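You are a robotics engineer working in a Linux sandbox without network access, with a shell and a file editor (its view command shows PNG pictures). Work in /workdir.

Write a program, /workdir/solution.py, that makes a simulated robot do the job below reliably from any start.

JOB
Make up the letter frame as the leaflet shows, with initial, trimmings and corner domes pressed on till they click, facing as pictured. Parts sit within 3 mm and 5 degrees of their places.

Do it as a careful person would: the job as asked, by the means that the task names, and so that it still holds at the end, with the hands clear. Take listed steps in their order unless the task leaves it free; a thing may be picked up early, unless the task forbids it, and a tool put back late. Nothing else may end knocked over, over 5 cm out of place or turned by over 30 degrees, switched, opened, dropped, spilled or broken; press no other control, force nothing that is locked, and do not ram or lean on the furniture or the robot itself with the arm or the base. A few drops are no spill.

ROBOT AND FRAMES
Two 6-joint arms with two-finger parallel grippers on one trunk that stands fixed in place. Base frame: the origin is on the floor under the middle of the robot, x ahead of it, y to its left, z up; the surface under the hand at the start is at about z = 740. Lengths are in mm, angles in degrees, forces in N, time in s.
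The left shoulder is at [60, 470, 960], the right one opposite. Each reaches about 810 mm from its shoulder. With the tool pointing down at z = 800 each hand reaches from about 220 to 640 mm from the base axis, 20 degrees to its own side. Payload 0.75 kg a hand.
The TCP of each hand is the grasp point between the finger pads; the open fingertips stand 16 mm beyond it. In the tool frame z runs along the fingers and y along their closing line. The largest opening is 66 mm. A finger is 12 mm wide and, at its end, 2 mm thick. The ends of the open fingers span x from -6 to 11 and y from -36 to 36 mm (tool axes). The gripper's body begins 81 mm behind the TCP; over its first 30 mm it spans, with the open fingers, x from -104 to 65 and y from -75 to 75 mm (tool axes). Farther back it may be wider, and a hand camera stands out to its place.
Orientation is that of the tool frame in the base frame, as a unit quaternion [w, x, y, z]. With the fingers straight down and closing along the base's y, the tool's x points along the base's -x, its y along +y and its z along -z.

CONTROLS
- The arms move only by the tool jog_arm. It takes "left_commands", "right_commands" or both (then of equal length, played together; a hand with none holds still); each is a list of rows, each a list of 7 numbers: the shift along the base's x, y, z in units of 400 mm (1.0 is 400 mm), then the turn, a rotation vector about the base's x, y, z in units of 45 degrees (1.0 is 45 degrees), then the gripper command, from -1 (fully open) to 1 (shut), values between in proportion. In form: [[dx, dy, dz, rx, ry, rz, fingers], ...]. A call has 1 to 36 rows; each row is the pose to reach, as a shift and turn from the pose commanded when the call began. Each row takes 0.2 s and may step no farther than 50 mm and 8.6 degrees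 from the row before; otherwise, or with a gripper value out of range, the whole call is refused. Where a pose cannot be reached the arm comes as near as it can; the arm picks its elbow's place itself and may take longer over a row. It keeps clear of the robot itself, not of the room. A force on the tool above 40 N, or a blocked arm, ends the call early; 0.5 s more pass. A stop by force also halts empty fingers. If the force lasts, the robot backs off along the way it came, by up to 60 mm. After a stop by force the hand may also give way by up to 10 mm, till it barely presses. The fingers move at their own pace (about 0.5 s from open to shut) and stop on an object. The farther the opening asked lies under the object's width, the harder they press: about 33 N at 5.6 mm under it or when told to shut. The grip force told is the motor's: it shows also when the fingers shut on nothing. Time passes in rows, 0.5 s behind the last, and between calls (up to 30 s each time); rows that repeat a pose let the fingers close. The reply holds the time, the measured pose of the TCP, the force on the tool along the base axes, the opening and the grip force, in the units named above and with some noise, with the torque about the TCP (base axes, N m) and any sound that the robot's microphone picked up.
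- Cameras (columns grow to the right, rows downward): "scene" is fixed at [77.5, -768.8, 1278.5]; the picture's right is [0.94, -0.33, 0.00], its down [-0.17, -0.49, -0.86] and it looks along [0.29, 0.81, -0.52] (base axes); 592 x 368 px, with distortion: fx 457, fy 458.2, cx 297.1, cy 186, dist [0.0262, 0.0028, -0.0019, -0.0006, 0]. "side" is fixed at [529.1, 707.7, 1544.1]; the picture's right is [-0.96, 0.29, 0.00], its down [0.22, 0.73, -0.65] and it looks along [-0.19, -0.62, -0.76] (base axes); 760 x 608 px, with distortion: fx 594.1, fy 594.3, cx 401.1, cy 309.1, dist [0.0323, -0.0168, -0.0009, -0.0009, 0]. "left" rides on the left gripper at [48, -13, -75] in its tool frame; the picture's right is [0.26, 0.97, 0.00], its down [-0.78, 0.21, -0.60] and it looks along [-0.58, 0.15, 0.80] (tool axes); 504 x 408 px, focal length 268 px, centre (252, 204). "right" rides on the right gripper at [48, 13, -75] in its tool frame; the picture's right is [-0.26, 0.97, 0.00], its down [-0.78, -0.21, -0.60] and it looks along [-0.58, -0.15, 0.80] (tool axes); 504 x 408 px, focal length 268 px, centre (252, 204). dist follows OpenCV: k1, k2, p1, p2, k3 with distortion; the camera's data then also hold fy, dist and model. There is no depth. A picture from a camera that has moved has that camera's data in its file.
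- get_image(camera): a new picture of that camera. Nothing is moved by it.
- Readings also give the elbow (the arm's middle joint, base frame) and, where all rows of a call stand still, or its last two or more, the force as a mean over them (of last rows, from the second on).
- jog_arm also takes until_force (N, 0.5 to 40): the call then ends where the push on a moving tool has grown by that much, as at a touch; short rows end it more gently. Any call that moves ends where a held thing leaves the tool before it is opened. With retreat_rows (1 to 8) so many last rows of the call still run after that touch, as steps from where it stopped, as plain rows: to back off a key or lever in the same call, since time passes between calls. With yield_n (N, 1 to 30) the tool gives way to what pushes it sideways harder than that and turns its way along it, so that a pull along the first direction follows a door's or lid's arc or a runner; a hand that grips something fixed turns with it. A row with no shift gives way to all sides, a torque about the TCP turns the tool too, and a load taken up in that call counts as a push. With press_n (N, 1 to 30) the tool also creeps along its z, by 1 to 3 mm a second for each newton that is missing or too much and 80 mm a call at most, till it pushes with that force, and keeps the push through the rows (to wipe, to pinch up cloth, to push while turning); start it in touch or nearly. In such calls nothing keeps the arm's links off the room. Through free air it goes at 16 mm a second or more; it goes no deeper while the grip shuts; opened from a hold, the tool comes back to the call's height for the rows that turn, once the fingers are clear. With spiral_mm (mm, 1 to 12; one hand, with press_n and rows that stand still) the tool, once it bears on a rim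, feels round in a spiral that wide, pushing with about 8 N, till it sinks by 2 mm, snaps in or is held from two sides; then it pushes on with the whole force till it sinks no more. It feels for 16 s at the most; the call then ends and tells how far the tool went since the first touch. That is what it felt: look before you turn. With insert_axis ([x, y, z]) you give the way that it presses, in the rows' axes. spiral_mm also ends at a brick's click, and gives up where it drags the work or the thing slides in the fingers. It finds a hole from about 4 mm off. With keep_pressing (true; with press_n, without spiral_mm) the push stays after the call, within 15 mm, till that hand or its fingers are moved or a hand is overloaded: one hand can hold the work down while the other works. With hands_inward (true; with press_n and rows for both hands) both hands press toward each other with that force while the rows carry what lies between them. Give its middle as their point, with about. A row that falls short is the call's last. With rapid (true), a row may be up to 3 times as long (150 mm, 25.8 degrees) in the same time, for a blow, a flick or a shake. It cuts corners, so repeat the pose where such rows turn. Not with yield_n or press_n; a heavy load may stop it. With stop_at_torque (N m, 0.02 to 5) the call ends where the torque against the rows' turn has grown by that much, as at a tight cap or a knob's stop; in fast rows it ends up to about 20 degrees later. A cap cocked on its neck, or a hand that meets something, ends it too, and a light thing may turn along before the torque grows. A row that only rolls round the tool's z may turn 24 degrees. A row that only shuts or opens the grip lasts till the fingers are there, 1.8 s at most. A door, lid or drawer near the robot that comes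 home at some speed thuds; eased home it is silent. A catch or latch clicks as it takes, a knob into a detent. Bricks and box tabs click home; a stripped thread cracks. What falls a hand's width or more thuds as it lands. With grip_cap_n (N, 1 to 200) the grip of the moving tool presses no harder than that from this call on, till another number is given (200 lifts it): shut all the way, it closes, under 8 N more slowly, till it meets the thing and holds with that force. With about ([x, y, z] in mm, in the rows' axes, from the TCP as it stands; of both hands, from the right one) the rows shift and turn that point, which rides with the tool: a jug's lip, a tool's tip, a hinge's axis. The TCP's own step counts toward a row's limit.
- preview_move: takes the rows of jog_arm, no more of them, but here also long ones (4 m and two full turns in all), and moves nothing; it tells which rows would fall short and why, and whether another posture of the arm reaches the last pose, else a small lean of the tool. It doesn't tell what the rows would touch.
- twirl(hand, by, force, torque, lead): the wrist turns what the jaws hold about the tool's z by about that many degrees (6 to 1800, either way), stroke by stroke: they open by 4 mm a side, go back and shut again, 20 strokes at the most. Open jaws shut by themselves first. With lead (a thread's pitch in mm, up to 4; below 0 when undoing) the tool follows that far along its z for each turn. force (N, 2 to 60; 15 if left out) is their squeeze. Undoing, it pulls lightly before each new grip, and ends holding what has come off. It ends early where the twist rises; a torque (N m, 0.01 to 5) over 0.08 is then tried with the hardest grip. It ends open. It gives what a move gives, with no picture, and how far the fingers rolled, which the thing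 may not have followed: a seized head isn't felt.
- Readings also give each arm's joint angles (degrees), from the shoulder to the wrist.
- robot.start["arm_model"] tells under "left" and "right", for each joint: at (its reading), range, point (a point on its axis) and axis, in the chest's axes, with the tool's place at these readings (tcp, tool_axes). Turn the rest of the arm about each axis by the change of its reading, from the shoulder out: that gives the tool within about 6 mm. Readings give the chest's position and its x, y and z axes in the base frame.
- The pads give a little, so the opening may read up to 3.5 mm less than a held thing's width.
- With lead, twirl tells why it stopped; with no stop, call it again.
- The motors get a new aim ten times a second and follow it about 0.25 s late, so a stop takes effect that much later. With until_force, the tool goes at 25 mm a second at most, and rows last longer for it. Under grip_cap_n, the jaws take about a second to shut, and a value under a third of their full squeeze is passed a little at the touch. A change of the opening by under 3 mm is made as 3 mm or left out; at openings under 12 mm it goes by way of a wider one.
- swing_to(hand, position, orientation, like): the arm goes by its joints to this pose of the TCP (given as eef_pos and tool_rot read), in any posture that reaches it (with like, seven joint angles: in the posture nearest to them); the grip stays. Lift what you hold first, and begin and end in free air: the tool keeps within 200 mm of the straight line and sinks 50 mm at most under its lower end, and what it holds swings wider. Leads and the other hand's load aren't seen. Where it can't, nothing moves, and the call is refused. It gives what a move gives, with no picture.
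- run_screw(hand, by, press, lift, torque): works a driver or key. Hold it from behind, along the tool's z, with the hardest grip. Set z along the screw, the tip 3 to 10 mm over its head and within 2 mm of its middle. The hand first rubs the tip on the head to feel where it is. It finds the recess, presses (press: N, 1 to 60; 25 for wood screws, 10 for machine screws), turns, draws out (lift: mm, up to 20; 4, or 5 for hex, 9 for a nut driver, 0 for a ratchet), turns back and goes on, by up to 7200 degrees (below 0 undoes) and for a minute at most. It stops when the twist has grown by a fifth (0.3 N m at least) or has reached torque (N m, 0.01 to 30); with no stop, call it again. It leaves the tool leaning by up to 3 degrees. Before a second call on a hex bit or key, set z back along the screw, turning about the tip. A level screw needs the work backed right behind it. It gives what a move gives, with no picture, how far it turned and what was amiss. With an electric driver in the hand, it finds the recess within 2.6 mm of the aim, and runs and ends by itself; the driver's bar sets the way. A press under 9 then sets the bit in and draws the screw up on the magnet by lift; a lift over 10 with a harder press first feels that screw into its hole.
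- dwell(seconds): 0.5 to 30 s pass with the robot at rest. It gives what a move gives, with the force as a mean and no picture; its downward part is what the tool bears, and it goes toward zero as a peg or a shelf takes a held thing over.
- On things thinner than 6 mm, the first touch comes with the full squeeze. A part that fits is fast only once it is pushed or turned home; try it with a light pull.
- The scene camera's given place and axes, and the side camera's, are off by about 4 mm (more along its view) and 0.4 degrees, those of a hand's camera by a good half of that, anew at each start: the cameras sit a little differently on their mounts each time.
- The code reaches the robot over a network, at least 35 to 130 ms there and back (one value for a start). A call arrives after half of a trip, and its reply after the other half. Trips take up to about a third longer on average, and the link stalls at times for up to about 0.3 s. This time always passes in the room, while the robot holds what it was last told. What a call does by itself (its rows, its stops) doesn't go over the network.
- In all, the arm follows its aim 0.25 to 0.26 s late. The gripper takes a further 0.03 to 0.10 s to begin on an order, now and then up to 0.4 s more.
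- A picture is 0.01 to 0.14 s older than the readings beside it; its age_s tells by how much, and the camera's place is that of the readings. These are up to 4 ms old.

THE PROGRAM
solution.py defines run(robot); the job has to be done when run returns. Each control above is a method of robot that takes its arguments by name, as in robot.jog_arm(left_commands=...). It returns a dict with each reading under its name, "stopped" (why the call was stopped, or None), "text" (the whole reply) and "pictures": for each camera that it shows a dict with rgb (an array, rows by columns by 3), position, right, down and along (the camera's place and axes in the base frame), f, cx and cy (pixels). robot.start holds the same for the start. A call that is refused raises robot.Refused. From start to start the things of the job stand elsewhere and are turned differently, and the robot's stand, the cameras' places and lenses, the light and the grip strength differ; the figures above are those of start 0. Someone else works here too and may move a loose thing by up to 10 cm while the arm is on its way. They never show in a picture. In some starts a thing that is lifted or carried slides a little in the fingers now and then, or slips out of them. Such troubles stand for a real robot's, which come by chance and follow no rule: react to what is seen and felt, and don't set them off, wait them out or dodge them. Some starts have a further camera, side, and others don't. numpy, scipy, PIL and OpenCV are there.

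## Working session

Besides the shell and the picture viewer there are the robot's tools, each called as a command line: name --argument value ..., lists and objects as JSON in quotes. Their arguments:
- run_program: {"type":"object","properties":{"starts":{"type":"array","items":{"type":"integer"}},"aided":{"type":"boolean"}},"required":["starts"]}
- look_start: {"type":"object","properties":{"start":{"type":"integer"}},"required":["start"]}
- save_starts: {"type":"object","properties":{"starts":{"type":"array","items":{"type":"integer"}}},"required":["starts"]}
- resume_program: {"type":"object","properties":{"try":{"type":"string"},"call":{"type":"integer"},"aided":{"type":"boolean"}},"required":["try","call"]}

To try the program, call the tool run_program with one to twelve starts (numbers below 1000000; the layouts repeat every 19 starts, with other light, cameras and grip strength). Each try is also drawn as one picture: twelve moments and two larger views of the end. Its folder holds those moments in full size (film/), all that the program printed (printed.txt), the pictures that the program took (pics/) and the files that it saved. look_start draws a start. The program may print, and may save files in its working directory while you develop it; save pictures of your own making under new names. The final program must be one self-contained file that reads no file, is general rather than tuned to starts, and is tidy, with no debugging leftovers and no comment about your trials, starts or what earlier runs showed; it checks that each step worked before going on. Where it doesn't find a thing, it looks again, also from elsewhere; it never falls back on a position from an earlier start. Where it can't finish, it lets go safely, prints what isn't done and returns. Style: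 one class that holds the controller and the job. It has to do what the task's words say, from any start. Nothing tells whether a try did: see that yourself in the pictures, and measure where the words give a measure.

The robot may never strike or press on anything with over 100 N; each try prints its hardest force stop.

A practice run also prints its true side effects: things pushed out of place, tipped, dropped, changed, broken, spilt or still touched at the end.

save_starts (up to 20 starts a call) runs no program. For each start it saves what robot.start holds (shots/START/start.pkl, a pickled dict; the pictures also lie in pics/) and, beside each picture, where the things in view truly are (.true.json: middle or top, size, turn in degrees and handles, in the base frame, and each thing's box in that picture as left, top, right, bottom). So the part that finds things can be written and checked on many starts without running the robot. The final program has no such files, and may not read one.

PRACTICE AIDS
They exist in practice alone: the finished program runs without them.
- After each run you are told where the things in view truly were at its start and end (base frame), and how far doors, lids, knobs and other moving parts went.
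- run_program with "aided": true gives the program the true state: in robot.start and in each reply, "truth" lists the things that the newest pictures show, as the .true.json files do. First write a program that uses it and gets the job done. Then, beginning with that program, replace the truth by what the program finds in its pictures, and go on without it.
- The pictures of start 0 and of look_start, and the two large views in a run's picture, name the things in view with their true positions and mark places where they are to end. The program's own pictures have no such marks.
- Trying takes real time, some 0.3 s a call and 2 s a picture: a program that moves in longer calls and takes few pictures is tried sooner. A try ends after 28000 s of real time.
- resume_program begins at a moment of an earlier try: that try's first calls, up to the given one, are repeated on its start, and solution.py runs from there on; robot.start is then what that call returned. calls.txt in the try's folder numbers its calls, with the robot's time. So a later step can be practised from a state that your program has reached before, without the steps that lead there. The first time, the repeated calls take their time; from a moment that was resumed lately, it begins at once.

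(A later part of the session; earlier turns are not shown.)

```bash
cd /workdir; cat src/e_job.py
```

```text
    # ------------------------------------------------------------ finding the parts

    def look_at(self, points, distance, headings=range(0, 360, 15), unlike=()):
        """A picture of some points, from as steeply above and with as little strain as can be.

        Given earlier views, it is taken by the same hand from another side than those.
        """
        heading, tilt, farther = np.array(list(product(headings, range(-15, 50, 10), (0, .4, .9)))).T
        middle, choices = points.mean(0), []
        for hand in HANDS:
            centre = moved(CAMERA_MOUNT[hand], np.outer(distance * (1 + farther), [0, -.366, .93]))
            poses = shift(*middle) @ turn(2, heading) @ turn(1, 180 - tilt) @ shift(*-centre.T)
            lowest = moved(poses, hand_points(hand, FULL_OPENING))
            poses = shift(z=np.maximum((self.floor_for_travel(lowest) - lowest[..., 2]).max(1), 0)) @ poses
            cameras = Record(**{**vars(self.open_view[hand]), 'pose': poses @ CAMERA_MOUNT[hand]})
            shown = sample(cv2.erode(cameras.clear, np.ones((21, 21))), project(cameras, points)).mean(1)
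            world = moved(poses, hand_points(hand, FULL_OPENING))
            beyond = np.maximum(self.past_leaflet(world), 170 - world[..., 0]).max(1)
            costs = (strain(backward(hand, poses)) + 15 * (1 - shown) + ((tilt + 10) / 25) ** 2 + 30 * farther
                     + np.maximum(beyond, 0) / 3 + (hand != self.active) * (1 + 6 * len(unlike)))
            for other in unlike:
                rays = [(pose[..., :3, 3] - middle) / distance for pose in (cameras.pose, other.pose)]
                costs += 10 * np.exp(-(norm(rays[0] - rays[1], axis=1) / .6) ** 2)
            choices.append((costs.min(), hand, poses[costs.argmin()]))
        _, hand, pose = min(choices, key=lambda choice: choice[0])
        self.travel(hand, pose, FULL_OPENING)
        return self.look(hand)

    def close_view(self, kind, pose, unlike=()):
        return self.look_at(moved(pose, kind.corners), 130 + .6 * kind.size, unlike=unlike)

    def level_at(self, x, y):
        """Height of the fitted card or mouldings, the board, the tray's floor or the table at a spot."""
        fitted = [(part.kind.corners, part.pose) for part in self.parts if part.done and not part.kind.clicks]
        for corners, pose in fitted + [(BOARD.solids[0], self.board), (TRAY.corners, self.tray)]:
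            *half, top = corners.max(0)
            if (abs(spot_of(inverse(pose), (x, y, 0))[:2]) < half).all():
                return pose[2, 3] + top
        return TABLE_TOP

    def lying(self, kind, x, y, yaw):
        """The pose of a part that lies level at a spot; the card may lie on its riser."""
        raised = kind.shape is CARD and self.riser is not None and norm(self.riser[:2, 3] - [x, y]) < 20
        return flat(x, y, RISER_TOP if raised else self.level_at(x, y), yaw)

    def table_chart(self, views, corner, cells, pitch, aside=0):
        chart = mosaic(views, corner, cells, pitch, aside)
        paint(chart.free, corner, pitch, TABLE, self.board, 1)
        return chart

    def plausible(self, chart, kind):
        """Weights for where a kind may lie: left of the next kit, small parts mostly in the tray,
        and less so where it was sought in vain."""
        x, y = np.moveaxis(chart.grid, -1, 0)
        weights = np.float32(y > self.right_limit) * chart.free
        if kind.size < 60:
            weights *= .6 * (x < self.board[0, 3] + 120)
            for shape, pose, scale, weight in ((TRAY_RIM, self.tray, 1.05, .15), (TRAY.shape, self.tray, .93, 1),
                                               (RISER, self.riser, 1, .15)):
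                if pose is not None:
                    paint(weights, chart.corner, chart.pitch, shape, pose @ np.diag([scale, scale, 1, 1]), weight)
        for doubted, spot in self.doubts:
            if doubted is kind:
                weights[norm(chart.grid - spot, axis=-1) < 15] *= .7
        return weights

    def survey(self, sought=None):
        """Looks the whole table over, each time from other places; tells whether all loose parts show."""
        variant, views = self.surveys % 3, []
        self.surveys += 1
        for u, v in ((-340, -165), (-340, 20), (-115, -165), (-115, 0), (115, 0), (115, -165), (330, -165), (330, 20)):
            spot = spot_of(self.board, (u, v - 15 * variant, 0))
            headings = np.arange(-20, 21, 10) - np.sign(spot[1]) * 25 * variant
            views.append(self.look_at(moved(shift(*spot), circle(20, 0)), 320 - 30 * variant, headings=headings))
        steep, chart = (self.table_chart(views, MAP_CORNER, tuple(MAP_SIZE // 2), 2., aside)
                        for aside in (0, 120 * (variant > 0)))    # a slanting view has other glare
        _, x, y, yaw = best_match(steep, TRAY)
        self.tray = flat(x, y, TRAY_FLOOR, yaw)
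        self.right_limit = moved(self.tray, TRAY_RIM.solids[0])[:, 1].min() - 10
        return self.share_out(chart, sought)

    def share_out(self, chart, sought):
        """Gives each loose part its best patch, the sought kind and then the clearest first."""
        queue, complete = [], True
        for part in self.parts:
            if part.done:
                strike_out(chart, part)
            else:
                queue.append((np.inf, part))
        while queue:
            _, part = queue.pop(0)
            score, x, y, yaw = best_match(chart, part.kind, self.plausible(chart, part.kind))
            evidence = score * np.sqrt(part.kind.size) * (1.5 if part.kind is sought else 1)
            if queue and evidence < queue[0][0]:
                queue = [(min(bound, evidence) if other.kind is part.kind else bound, other) for bound, other in queue]
                queue = sorted([(evidence, part)] + queue, key=lambda entry: -entry[0])
            elif score > .13:
                part.pose = self.lying(part.kind, x, y, yaw)
                strike_out(chart, part)
            else:
                complete = False
        return complete

    def find_near(self, view, part):
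        """The best level pose of a part in a view of where it was thought to lie, and its score."""
        kind, expected = part.kind, part.pose[:2, 3]
        reach = 110 + kind.size / 2
        chart = self.table_chart([view], expected - reach, (int(reach / .75),) * 2, 1.5)
        near = norm(chart.grid - expected, axis=-1) < 20
        for other in self.parts:
            if other is not part and other.pose is not None:
                strike_out(chart, other)
        if kind.size > 150:
            paint(chart.free, chart.corner, chart.pitch, kind.shape, part.pose, 1)
        match, x, y, yaw = best_match(chart, kind, np.where(near, 1, .7 * self.plausible(chart, kind)))
        if match < .1:
            (x, y), yaw = expected, yaw_of(part.pose)
        pose, score = measure(view, kind, self.lying(kind, x, y, yaw))
        self.trace('inspect', kind.name, match, score, pose[:3, 3], yaw_of(pose), pose[:2, 3] - expected)
        return pose, score

    def inspect(self, part):
        """Looks closely at a loose part, from several sides if it may lie askew; tells whether it was measured."""
        kind, part.askew = part.kind, False
        for _ in range(3):
            expected, views = part.pose, [self.close_view(kind, part.pose)]
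            part.pose, score = self.find_near(views[0], part)
            if norm((part.pose - expected)[:2, 3]) < 20:
                break
        if score > .58 and not part.suspect:
            return True
        for _ in range(2):
            views.append(self.close_view(kind, part.pose, views))
        pose, agreement = measure_askew(views, kind, part.pose)
        level = flat(*pose[:3, 3], yaw_of(pose))
        if kind.shape is CARD and self.riser is None and abs(pose[2, 3] - RISER_TOP) < 3:
            self.riser = shift(z=RISER_TOP - pose[2, 3]) @ level
            part.pose, score = self.riser, 0
        lowest = moved(pose, kind.corners)[:, 2].min() - part.pose[2, 3]
        self.trace('askew', agreement, pose[:3, 3], slope_of(pose), lowest)
        standing, upright = best_fit(views, kind.shape, NEARBY @ part.pose, [3, 3, 1.5, 1, 1, 6])
        self.trace('upright', upright)
        clearer = agreement > np.clip(.5, upright + .04, upright + .25)
        if clearer and (slope_of(pose) > min(12, 500 / kind.size) or lowest > 3):
            part.pose, part.askew = pose, True
            return True
        part.pose, score = max([(part.pose, score)] + [self.find_near(view, part) for view in views[1:]],
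                               key=lambda fit: fit[1])
        if kind.letter and score < .3 and upright > .65:    # a bead that shows no letter lies face down
            part.pose, part.askew = standing @ shift(z=BEAD_TOP) @ turn(0, 180), True
            return True
        if score < .5:
            self.doubts.append((kind, part.pose[:2, 3]))
        return score >= .5

    # ------------------------------------------------------------ choosing grips

    def fittings(self):
        """The pegs and pins of the board, and the parts that are in their places, in board axes."""
        pegs = [peg_shape(u, v, 11 if z > 5 else 7) for u, v, z in PEGS]
        pins = [peg_shape(u, v, 19, 2.5) for u, v in PINS]
        placed = [part for part in self.parts if part.done]
        return joined(pegs + pins + [part.kind.shape for part in placed],
                      [np.eye(4)] * len(pegs + pins) + [inverse(self.board) @ part.pose for part in placed])

    def relief(self, part):
        """Height charts of all but one part, widened a little and widened by a safe margin."""
        x, y = np.mgrid[:MAP_SIZE[0], :MAP_SIZE[1]] + MAP_CORNER[:, None, None]
        leaflet = max(self.board[0, 3] + 122, moved(part.pose, part.kind.corners)[:, 0].max() + 25)
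        chart = np.float32(TABLE_TOP + np.maximum.reduce([(x - leaflet) / .47, 92 * (x < 171),
                                                          85 * (y < self.right_limit - 10), 0 * x]))
        things = [(TRAY_RIM, self.tray), (TRAY.shape, self.tray), (HOLDERS, self.board), (BOARD, self.board),
                  (RISER, self.riser), (self.fittings(), self.board)]
        things += [(other.kind.shape, other.pose) for other in self.parts if other is not part and not other.done]
        for shape, pose in things:
            if pose is not None:
                paint(chart, MAP_CORNER, 1, shape, pose)
        return [cv2.dilate(chart, cv2.getStructuringElement(cv2.MORPH_ELLIPSE, (size, size))) for size in (3, 11)]

    def grips_for(self, part):
        """Tool poses in a part's axes, with their widths and what each costs in itself."""
        kind, foot = part.kind, footing(part)
        if foot is not None:
            return face_grips(kind, foot)
        lifts = np.arange(0, min(5, kind.crowns[0][2]), 2) if part.askew else [0]
        u, v, widest, width, toll, rough, heading, tilt, roll, lift = np.array(
            [(*spot, width, toll, number >= len(kind.grips), *angles)
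             for number, (spot, width, headings, tilts, toll) in enumerate(kind.grips + kind.rough_grips)
             for angles in product(headings, range(-175, 180, 10) if part.askew else tilts, kind.rolls, lifts)]).T
        usual = np.clip(tilt, -25, 65)
        clearance = max(kind.clearance, self.level_at(*part.pose[:2, 3]) - part.pose[2, 3] + .7)
        height = np.maximum(clearance, widest - 9) + lift + tip_drop(usual) - width / 2 * np.sin(np.radians(abs(roll)))
        ahead = np.maximum(widest - height, 0) * np.tan(np.radians(usual))
        from_below = abs(tilt) > 110
        height[from_below], ahead[from_below] = kind.crowns[0][2] - 8 - lift[from_below], 0
        poses = flat(u, v, height, heading) @ shift(ahead) @ turn(0, roll) @ pointing(0, tilt)
        costs = toll + (np.hypot(u, v) / 45) ** 2 + abs(roll) * .8 + lift
        if part.askew:
            costs += ((part.pose @ poses)[:, 2, 1] / .2) ** 2
        else:
            costs += (tilt / np.where(tilt > 0, 30, 20)) ** 2
        for bad in part.bad_grips:
            costs += 4 * np.exp(-(norm(rotation_between(poses, bad), axis=1) / 12) ** 2)
        return Record(poses=poses, widths=width, costs=costs, rough=rough)

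    def grip_costs(self, hand, grips, pose, relief, margin):
        """What each grip costs at a pose of the part, by the arm's strain and by what is in the way."""
        tools = pose @ grips.poses
        costs = np.maximum(strain(backward(hand, tools)), strain(backward(hand, shift(z=35) @ tools)))
        near_limit = (costs > 3) & (costs < 130)
        if near_limit.any():
            costs[near_limit] = np.maximum(*[strain(self.joints_for(hand, shift(z=z) @ tools[near_limit]))
                                             for z in (0, 35)])
        for width in set(grips.widths[costs < 100]):
            chosen = (costs < 100) & (grips.widths == width)
            points = hand_points(hand, min(width + margin, FULL_OPENING))
            world = moved(tools[chosen], points)
            heights = world[..., 2] - 5 * (points[:, 2] < -30)
            hard, soft = ((sample(chart, world[..., 1::-1] - MAP_CORNER[::-1]) - heights).max(1) for chart in relief)
            costs[chosen] += 100 * (hard > 1.5) + np.clip(soft - 1.5, 0, 2)
            near_stand = (world[..., 0].min(1) < 215) & (hard <= 1.5)
            if near_stand.any():
                drop = world[near_stand, :, 2].min(1) - self.level_at(*pose[:2, 3]) + 2
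                gap = stand_gap(hand, self.joints_for(hand, shift(z=-drop) @ tools[chosen][near_stand]))
                costs[np.flatnonzero(chosen)[near_stand]] += np.maximum(16 - gap, 0) * 1.5 + 60 * (gap < 4)
        return costs

    def costs_at(self, grips, pose, relief, margin):
        return np.array([self.grip_costs(hand, grips, pose, relief, margin) for hand in HANDS])

    def best_move(self, grips, costs):
        """The cheapest hand and grip, given what they cost at the ends of a move."""
        side, number = np.unravel_index((costs + grips.costs).argmin(), costs.shape)
        return Record(cost=costs[side, number] + grips.costs[number], hand=HANDS[side], grip=grips.poses[number],
                      width=grips.widths[number], rest=None)

    def resting_places(self, part, relief):
        """Poses in which a part may be put down: where it lies, or between the arms."""
        kind = part.kind
        grid = moved(self.board, level_loop(list(product(range(-195, 196, 15), range(-200, 1, 10))), 0))
        grid[:, 2] = TABLE_TOP
        spots = [self.lying(kind, *part.pose[:2, 3], 0)[:3, 3]]
        footprint = np.vstack([kind.corners * share for share in np.linspace(0, 1.1, 12)])
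        footprint = np.unique(np.round(footprint[:, :2] / 4), axis=0) * 4
        yaws = yaw_of(self.board) + np.arange(0, 360, 15 if kind.size > 50 else 30)
        taken = []
        for spot in spots + sorted(grid, key=lambda spot: np.hypot(spot[0] - 60, abs(spot[1]) + 470)):
            if len(taken) < 6 and all(norm(spot - other) > 28 for other in taken):
< truncated lines 249-389 >
...art.suspect = pose, part.askew or not sure or abs(rise) > 3.5
        part.regrips, part.askew = part.regrips + (not part.askew), False
        self.let_go(hand, self.held.width + 10)

    def set_aside(self):
        """Puts the held part down wherever that is easiest."""
        held, relief = self.held, self.relief(self.held.part)
        grips = Record(poses=inverse(held.pose)[None], widths=np.array([held.width]))
        self.put_down(min(self.resting_places(held.part, relief),
                          key=lambda rest: self.grip_costs(held.hand, grips, rest, relief, 10)[0]))
        held.part.suspect = True

    def recover(self):
        """After a stop: frees the hand, and notes where a part that slipped out or clicked has been left."""
        hand, held = self.active, self.held
        self.note(self.robot.dwell(seconds=1))
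        if self.still_holding() and not self.clicked:
            self.rise(hand, 20)
            return self.set_aside()
        if held:
            pose = self.tool(hand) @ held.pose
            held.part.pose = self.lying(held.part.kind, *pose[:2, 3], yaw_of(pose))
            held.part.suspect = True
        self.let_go(hand, self.now[f'{hand}_gripper_width'] + 10)

    # ------------------------------------------------------------ fitting a part

    def feel_goal(self, goal, raised):
        """Sharpens the held part's place by setting it on the peg beside its hole, and by the sight of that peg."""
        hand, kind = self.held.hand, self.held.part.kind
        view = self.look(hand)
        self.check_hold(view)
        rise = self.set_lightly(goal @ raised @ shift(*5 * self.held.pose[1, :3]))
        self.rise(hand, 10 - min(rise, 0), 4)
        felt = shift(z=rise if -4 < rise < 7 else 0) @ goal
        if kind.size > 60:
            self.trace('felt', rise)
            return felt
        peg = PIN_IN_HOLE if kind.shape is DOME else peg_shape(0, 0, kind.peg)
        seen, score = best_fit([view], peg, NEARBY @ felt, [3, 3, .01, .01, .01, .01], None, (3, 2, 1.3, .9, .7))
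        self.trace('felt', rise, score, (inverse(pinch_frame(self.tool(hand))) @ (seen - felt))[:2, 3])
        return seen if score > .58 and norm((seen - felt)[:2, 3]) < 4 else felt

    def tool_for(self, pose):
        """The tool pose that brings the held part to a pose; one that has tipped is levelled if the arm allows."""
        held = self.held
        levelled, as_gripped = pose @ inverse(held.pose), pose @ inverse(held.first_pose)
        as_gripped[:3, 3] += pose[:3, 3] - spot_of(as_gripped, held.pose[:3, 3])
        strains = strain(self.joints_for(held.hand, np.array([levelled, as_gripped])))
        return levelled if strains[0] < strains[1] + 4 else as_gripped

    def set_on_pegs(self, ending):
        """Lowers the held part on to its pegs, feeling round if it misses; tells whether it is on."""
        held, goal = self.held, self.board @ ending.place
        hand, kind = held.hand, held.part.kind
        raised = shift(z=kind.peg) @ ending.lean
        low, high = shift(z=[0, 28]) @ goal @ raised @ inverse(held.pose)
        if strain(self.joints_for(hand, np.array([low, high]))).max() > 125:    # it has turned in the fingers
            return False
        self.travel(hand, high)
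        if ending.early or kind.size < 60:
            goal = self.feel_goal(goal, raised)
        over, misses = goal @ raised, []
        top, home = over[2, 3], kind.clicks and kind.size < 60 and not ending.early
        floor = top - kind.peg + (-1.5 if home else ending.height)
        entered = top - 2 if ending.early else top - 3 if home or ending.toll else floor + 2.5
        forces = [(force, np.inf if force < 12 else entered) for force in (4, *range(8, 24 if home else 12, 3))
                  if force < .8 * kind.squeeze]
        while len(misses) < 9 and self.check_hold(self.look(hand)):
            tool, point = self.tool_for(over), held.pose[:3, 3]
            self.lower_onto(hand, shift(*likeliest_entry(misses), -.5) @ tool, point)
            self.trace('at', (inverse(pinch_frame(tool)) @ np.r_[spot_of(self.tool(hand), point) - over[:3, 3], 0])[:3])
            holes = sorted((spot_of(held.pose, hole) for hole in kind.holes), key=norm)
            height = self.bear_down(hand, point, forces, floor, [] if ending.toll else holes, 0 if misses else 3.5)
            self.trace('set', *pinch_frame(tool)[:2, :2].T @ likeliest_entry(misses), height - goal[2, 3], self.clicked)
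            if height < entered or self.clicked:
                return True
            spot = (spot_of(self.tool(hand), point) - over[:3, 3])[:2]
            misses.append((spot, height < top - (.9 if kind.size < 60 else 2.5)))
            if height < top - 2.5:
                self.check_hold(self.look(hand))
                self.glide(hand, shift(*spot) @ self.tool_for(over), 3)
            self.rise(hand, top + 9 - spot_of(self.tool(hand), point)[2], 4)
        return False

    def press(self, part, crown, force, offset=(0, 0)):
        """Presses on a spot of a part with the shut fingertips, ever harder till it clicks."""
        heading, tilt = np.array(list(product(ALL_ROUND, range(0, 66, 5)))).T
        tips = finger_points(0, 1)
        contact = np.where(tilt[:, None] > 3, tips[0], tips[2])
        grips = Record(poses=turn(2, heading) @ turn(1, 180 - tilt) @ shift(*-contact.T), widths=0 * tilt,
                       costs=(tilt / 25) ** 2)
        costs = self.costs_at(grips, shift(*spot_of(part.pose, crown)), self.relief(part), 0)
        move = self.best_move(grips, costs + [[2 * (hand != self.active)] for hand in HANDS])
        hand, point = move.hand, inverse(move.grip)[:3, 3]
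        self.travel(hand, shift(*spot_of(part.pose, crown) + [0, 0, 30]) @ move.grip, 20)
        pose, score = locate(self.look(hand), part.kind, part.pose, 2)
        spot = spot_of(pose if score > .55 and norm((pose - part.pose)[:2, 3]) < 3.5 else part.pose, crown)
        tool = shift(*spot) @ move.grip
        self.set_fingers(hand, 0, grip_cap_n=200)
        self.lower_onto(hand, shift(*pinch_frame(tool)[:3, :3] @ [*offset, 1]) @ tool, point)
        self.bear_down(hand, point, [(push, np.inf) for push in range(6, force + 1, 5)],
                       self.board[2, 3] + crown[2] - 3)
        self.trace('pressed', hand, move.cost, score, (pose - part.pose)[:2, 3], offset, self.clicked)
        self.rise(hand, 35)
        self.play(hand, [self.aim[hand]] * 3, 30)

    def straighten(self, part, twist):
        """Turns a part on its peg, as far toward a twist as one grip allows."""
        relief, grips = self.relief(part), self.grips_for(part)
        twist = np.clip(twist, -45, 45)
        ends = part.pose @ turn(2, [0, twist])
        swings = np.array([np.ptp(backward(hand, ends[:, None] @ grips.poses), axis=0).max(1) for hand in HANDS])
        move = self.best_move(grips, sum(self.costs_at(grips, end, relief, 8) for end in ends) + 100 * (swings > 90))
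        self.trace('straighten', move.hand, move.cost, twist)
        if move.cost < 100:
            self.travel(move.hand, shift(z=33) @ part.pose @ move.grip, move.width + 8)
            pose, _ = locate(self.look(move.hand), part.kind, part.pose, 2)
            self.lower_onto(move.hand, shift(z=1) @ pose @ move.grip, PINCH)
            self.set_fingers(move.hand, 0, grip_cap_n=part.kind.squeeze)
            self.glide(move.hand, shift(z=1) @ pose @ turn(2, twist) @ move.grip, 2)
            self.trace('twisted', self.now[f'{move.hand}_gripper_width'])
            self.let_go(move.hand, move.width + 6)

    def facing_error(self, part, goal):
        """How far a part on its peg is turned from its place; None if it isn't seen there."""
        kind, views = part.kind, []
        pose, score = locate(self.look(self.active), kind, part.pose, 2)
        while score < .6 or norm((pose - goal)[:2, 3]) > 3.5:
            self.trace('unsure', score, (inverse(goal) @ pose)[:3, 3], wrapped(yaw_of(pose) - yaw_of(goal)))
            if len(views) == 2:
                return None
            views.append(self.close_view(kind, goal, views))
            pose, score = measure(views[-1], kind, part.pose)
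        self.trace('placed', score, (inverse(goal) @ pose)[:3, 3], wrapped(yaw_of(pose) - yaw_of(goal)))
        return wrapped(yaw_of(pose) - yaw_of(goal)) if kind.period else 0

    def secure(self, part, goal):
        """Presses a part on its peg till it has clicked, and turns it as pictured; tells whether it is so."""
        kind, offsets, twists = part.kind, 2 * PRESS_OFFSETS, 0
        while True:
            error = self.facing_error(part, goal)
            if error is None:
                return self.clicked
            part.pose = goal @ flat(0, 0, 0 if self.clicked else 1.5, error)
            if kind.size < 60 and abs(error) > 3 + twists / 2 and twists < 4 + abs(error) // 45:
                self.straighten(part, -error)
                twists += 1
            elif offsets and not self.clicked:
                self.press(part, kind.crowns[0], 36, offsets.pop(0))
            else:
                break
        if abs(error) > 5 or not self.clicked:
            raise RuntimeError(f'the {kind.name} is on its peg but would not ' + ('turn' if self.clicked else 'click'))
        return True

    def anchored(self, view):
        """The view with its camera moved so that the board and its fittings show just where they are."""
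        shape = self.fittings()
        shape.marks.append(BOARD.solids[0][4:])
        seen, _ = fit_outline([view], shape, self.board, [1.5, 1.5, 1.5, .3, .3, .5], None, (3, 2, 1.3, .9, .7))
        return Record(**{**vars(view), 'pose': self.board @ inverse(seen) @ view.pose})

    def bed_in(self, part, goal):
        """Sees that the card or a moulding lies flat on its pegs, tapping it down if not; tells whether it does."""
        kind = part.kind
        crowns = np.array(kind.crowns, float)
        span = crowns[0] - crowns[1]
        for taps in range(4):
            views = [self.close_view(kind, goal)]
            views.append(self.close_view(kind, goal, views))
            starts = [goal @ screw(np.r_[0, 0, lift, np.cross(span, [0, 0, 1]) / norm(span) * slope])
                      for lift, slope in ((0, 0), (kind.peg, 0), (kind.peg / 2, 5), (kind.peg / 2, -5))]
            part.pose, score = max((best_fit(pair, kind.shape, starts, [2, 2, 3, 3, 3, 2])
                                    for pair in (views, list(map(self.anchored, views)))), key=lambda fit: fit[1])
            gaps = moved(inverse(goal) @ part.pose, crowns) - crowns
            self.trace('bedded', score, gaps, slope_of(part.pose))
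            if score < .5 or abs(gaps[:, :2]).max() > 4:
                break
            if gaps[:, 2].max() < 4:
                return True
            if taps < 3:
                self.press(part, crowns[gaps[:, 2].argmax()], 11)
        return False

    def advance(self, part, place):
        """Brings a part one move nearer to its place; gives its pose there once it sits right."""
        kind = part.kind
        if not self.inspect(part):
            self.survey(kind)
            return None
        goal = self.board @ place
        gap, twist = norm((part.pose - goal)[:2, 3]), wrapped(yaw_of(part.pose) - yaw_of(goal))
        if kind.clicks and not part.askew and gap < 3.5:
            return goal if self.secure(part, goal) else None
        if not kind.clicks and not part.askew and gap < 7 and abs(wrapped(twist, kind.period)) < 7:
            seen, goal = part.pose, goal @ turn(2, 180 * (abs(twist) > 90))
            if self.bed_in(part, goal):
                return goal
            part.pose = seen
        move = self.plan(part, place)
        self.trace('plan', move.hand, move.cost, 'tilt', 180 - slope_of(move.grip), 'rest', (move.rest[:3, 3], yaw_of(move.rest))
                   if move.rest is not None else ('lean', slope_of(move.ending.lean), move.ending.early))
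        if move.cost > 100:
            print(f'No grip found for the {kind.name}; looking again.')
            part.suspect = True
        elif not self.pick_up(part, move):
            part.suspect = True
            part.bad_grips.append(move.grip)
            if len(part.bad_grips) % 2 == 0:
                self.survey(kind)
        elif move.rest is not None:
            self.put_down(move.rest)
        elif self.set_on_pegs(move.ending):
            goal = self.board @ move.ending.place
            part.pose, part.suspect = goal, True
            self.let_go(move.hand, self.held.width + 6)
            if self.secure(part, goal) if kind.clicks else self.bed_in(part, goal):
                return goal
        else:
            part.bad_grips.append(move.grip)
            self.set_aside()
        return None

    def fit_part(self, name, place):
        """Does one step of the leaflet, trying again where something goes wrong."""
        self.clicked = stopped = False
        for _ in range(self.TRIES):
            try:
                if stopped:
                    self.recover()
                    stopped = False
                loose = [part for part in self.parts if part.kind.name == name and not part.done]
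                if all(part.pose is None for part in loose):
                    self.survey(KINDS[name])
                    continue
                part = min((part for part in loose if part.pose is not None),
                           key=lambda part: norm((part.pose - self.board @ place)[:2, 3]))
                goal = self.advance(part, place)
                if goal is not None:
                    part.pose, part.done = goal, True
                    return
            except (InterruptedError, self.robot.Refused) as stop:
                print(stop)
                self.trace('STOP', stop)
                stopped = True
        raise RuntimeError(f'the {name} would not go on')

    def trace(self, *values):
        pass

    def withdraw(self):
        """Puts down what is still held and takes the hand clear."""
        for _ in range(3):
            try:
                if self.held:
                    self.recover()
                if self.active:
                    self.park(self.active)
                return
            except (InterruptedError, self.robot.Refused) as stop:
                print(stop)

    def do_job(self):
        try:
            self.prepare()
            while not self.survey() and self.surveys < 3:
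                print('Not all parts were seen; looking again.')
            for name, *place in STEPS:
                self.fit_part(name, flat(*place))
        except (RuntimeError, ValueError, InterruptedError, self.robot.Refused) as trouble:
            print('Stopped:', trouble)
        self.withdraw()
        missing = [part.kind.name for part in self.parts if not part.done]
        print('Not done: ' + ', '.join(missing) if missing else 'The frame is made up.')
```

```bash
cd /workdir; sed -n 245,392p src/e_job.py
```

```text
        yaws = yaw_of(self.board) + np.arange(0, 360, 15 if kind.size > 50 else 30)
        taken = []
        for spot in spots + sorted(grid, key=lambda spot: np.hypot(spot[0] - 60, abs(spot[1]) + 470)):
            if len(taken) < 6 and all(norm(spot - other) > 28 for other in taken):
                poses = flat(*spot, yaws)
                under = sample(relief[1], moved(poses, level_loop(footprint, 0))[..., 1::-1] - MAP_CORNER[::-1])
                free = under.max(1) < spot[2] + .5
                if spot[2] == RISER_TOP:
                    free &= abs(wrapped(yaws - yaw_of(self.riser), 180)) < 25
                if free.any():
                    taken.append(spot)
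                    yield from (pose @ way for pose, way in product(poses[free], ways_to_rest(part)))

    def endings(self, kind, place, early):
        """Ways on to the pegs: upright or leaning, and guided all the way or let go early."""
        for yaw, lean in product(range(0, 360, kind.period or 30), kind.leans):
            if early or lean == 0 or (abs(lean) <= 12 and not kind.clicks):
                leaning = kind.hinge @ turn(0, lean) @ inverse(kind.hinge)
                yield Record(place=place @ turn(2, yaw), early=early,
                             lean=turn(2, -yaw - kind.veer * lean) @ leaning @ turn(2, yaw),
                             toll=(lean / 5) ** 2 + 3 * (lean != 0) + 8 * early,
                             height=kind.peg - 4 if early else 1.5 + abs(lean) / 5)

    def plan(self, part, place):
        """The next move: to the part's place if one grip serves for both ends, or else to a resting place."""
        relief, grips = self.relief(part), self.grips_for(part)
        taking, endings = self.costs_at(grips, part.pose, relief, 14), []
        for early in (False, True):
            if not any((ending.costs + grips.costs).min() < 12 for ending in endings):
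                for ending in self.endings(part.kind, place, early):
                    pose = self.board @ ending.place @ shift(z=ending.height) @ ending.lean
                    ending.costs = self.costs_at(grips, pose, relief, 6) + ending.toll + 40 * grips.rough
                    endings.append(ending)
        setting = np.min([ending.costs for ending in endings], 0)
        ending = min(endings, key=lambda ending: (taking + ending.costs + grips.costs).min())
        best = self.best_move(grips, taking + ending.costs + 1000 * part.askew)
        best.ending, toll = ending, 4 + 4 * part.regrips
        rests = [(rest, self.costs_at(grips, rest, relief, 14) + slope_of(rest) / 8)
                 for rest in self.resting_places(part, relief) if best.cost > toll + 1]
        if part.askew and rests:
            setting = np.min([there for rest, there in rests if slope_of(rest) < 60], 0)
        for rest, there in rests:
            move = self.best_move(grips, taking + there)
            move.rest = rest
            if not part.askew or slope_of(rest) > 60:
                move.cost += toll + self.best_move(grips, there + setting).cost
            best = min(best, move, key=lambda move: move.cost)
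        return best

    # ------------------------------------------------------------ handling

    def pick_up(self, part, move):
        """Finds a part from just above it, feels its support and grips it; tells whether it is held."""
        hand, kind, opening = move.hand, part.kind, min(move.width + 14, FULL_OPENING)
        self.travel(hand, shift(z=33) @ part.pose @ move.grip, opening)
        view = self.look(hand)
        if part.askew:
            pose, score = best_fit([view], kind.shape, NEARBY @ part.pose, [3, 3, .01, .01, .01, .01],
                                   shift(*part.pose[:3, 3]))
            self.trace('above', hand, score, (pose - part.pose)[:2, 3])
            pose = pose if score > .45 else part.pose
            self.lower_onto(hand, pose @ move.grip, PINCH)
            return self.grip(part, move, pose)
        pose, score = locate(view, kind, part.pose, 3)
        self.trace('above', hand, score, (pose - part.pose)[:2, 3], wrapped(yaw_of(pose) - yaw_of(part.pose)))
        if score < .35 or norm((pose - part.pose)[:2, 3]) > 8:
            return False
        rise = self.feel_level(hand, pose @ move.grip, self.level_at(*pose[:2, 3]), opening)
        self.trace('rise', rise)
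        if abs(rise) > 5.5:
            self.rise(hand, 35)
            return False
        return self.grip(part, move, locate(view, kind, shift(z=rise) @ pose, 2)[0])

    def grip(self, part, move, pose):
        """Shuts the fingers on a part, follows how that moves it, and lifts it; tells whether it is held."""
        hand, kind, opening = move.hand, part.kind, self.opening[move.hand]
        self.glide(hand, pose @ move.grip, 4)
        self.settle(hand, PINCH, spot_of(pose @ move.grip, PINCH), .6)
        view = self.look(hand)
        if kind.size < 60 and not part.askew:
            seen, score = locate(view, kind, pose, 1)
            self.trace('between', score, (seen - pose)[:2, 3], rotation_between(pose, seen)[2])
            if score > .5 and (norm((seen - pose)[:2, 3]) > 1.5 or norm(rotation_between(pose, seen)) > 1.5):
                pose = seen
        edges, between = traced(view, self.look(hand), kind.shape, pose), inverse(self.tool(hand)) @ pose
        self.set_fingers(hand, 0, grip_cap_n=kind.squeeze)
        view = self.look(hand)
        tool, width = self.tool(hand), self.now[f'{hand}_gripper_width']
        centred = tool @ shift(y=-(between @ move.grip)[1, 3]) @ between
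        gripped, score = follow(view, edges, centred, [1.05, .7, .7, .01, .01, kind.swivel], pinch_frame(tool))
        self.trace('shut', width, score, (inverse(pinch_frame(tool)) @ (gripped - centred))[:3, 3], wrapped(yaw_of(gripped) - yaw_of(pose)))
        if not (width > .6 * move.width if part.askew else abs(width - move.width) < 3 and score > .36):
            self.let_go(hand, opening)
            return False
        in_tool = inverse(tool) @ (gripped if score > .36 else centred)
        self.held = Record(hand=hand, part=part, pose=in_tool, first_pose=in_tool, width=width,
                           edges=traced(view, self.look(hand), kind.shape, tool @ in_tool))
        self.rise(hand, 12 + 10 * part.askew, 4)
        return True

    def feel_level(self, hand, tool, level, opening):
        """Touches the support with the open fingertips; gives how much higher it is than was thought."""
        tips = np.vstack([finger_points(opening, side)[:6] for side in (1, -1)])
        lowest = moved(tool, tips)[:, 2]
        tip = tips[lowest < lowest.min() + .3].mean(0)
        self.lower_onto(hand, shift(z=level - lowest.min()) @ tool, tip)
        return self.bear_down(hand, tip, [(4, np.inf)], level - 7) + TOUCH_GIVE - level

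    def set_lightly(self, pose):
        """Lowers the held part till it bears; gives how much higher than this pose that is."""
        hand, point = self.held.hand, self.held.pose[:3, 3]
        self.lower_onto(hand, self.tool_for(shift(z=1) @ pose), point)
        return self.bear_down(hand, point, [(3.5, np.inf)], pose[2, 3] - 6) + TOUCH_GIVE - pose[2, 3]

    def check_hold(self, view):
        """Follows the held part's sliding in the fingers; tells whether its pose is still well known."""
        held, kind, tool = self.held, self.held.part.kind, self.tool(self.held.hand)
        frame, first = pinch_frame(tool), tool @ held.first_pose
        pose, score = follow(view, held.edges, first, [.3, .05, 1.5, .1, 3, kind.swivel], frame)
        _, tipped, turned = frame[:3, :3].T @ rotation_between(first, pose)
        self.trace('hover', score, (inverse(frame) @ (pose - first))[[0, 2], 3], tipped, turned, self.now[f'{held.hand}_gripper_width'])
        if not self.still_holding():
            raise InterruptedError(f'the {kind.name} slipped out of the fingers')
        if score > .3:
            held.pose = inverse(tool) @ pose
        return score > .3 and abs(tipped) < 10 and abs(turned) < 3 and norm((pose - first)[:3, 3]) < 4

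    def still_holding(self):
        return self.held is not None and self.now[f'{self.held.hand}_gripper_width'] > .5 * self.held.width

    def let_go(self, hand, opening):
        self.held = None
        self.play(hand, [self.aim[hand]] * 4, opening)
        if abs(self.tool(hand)[2, 1]) > .3:    # one finger lies under the part
            self.glide(hand, self.tool(hand) @ shift(z=-25), 3)
        self.rise(hand, 35, 7)

    def put_down(self, pose):
        hand, part = self.held.hand, self.held.part
        self.travel(hand, shift(z=30) @ pose @ inverse(self.held.pose))
        sure = self.check_hold(self.look(hand))
        rise = self.set_lightly(pose)
        self.trace('down', rise)
        part.pose, part.suspect = pose, part.askew or not sure or abs(rise) > 3.5
        part.regrips, part.askew = part.regrips + (not part.askew), False
        self.let_go(hand, self.held.width + 10)
```

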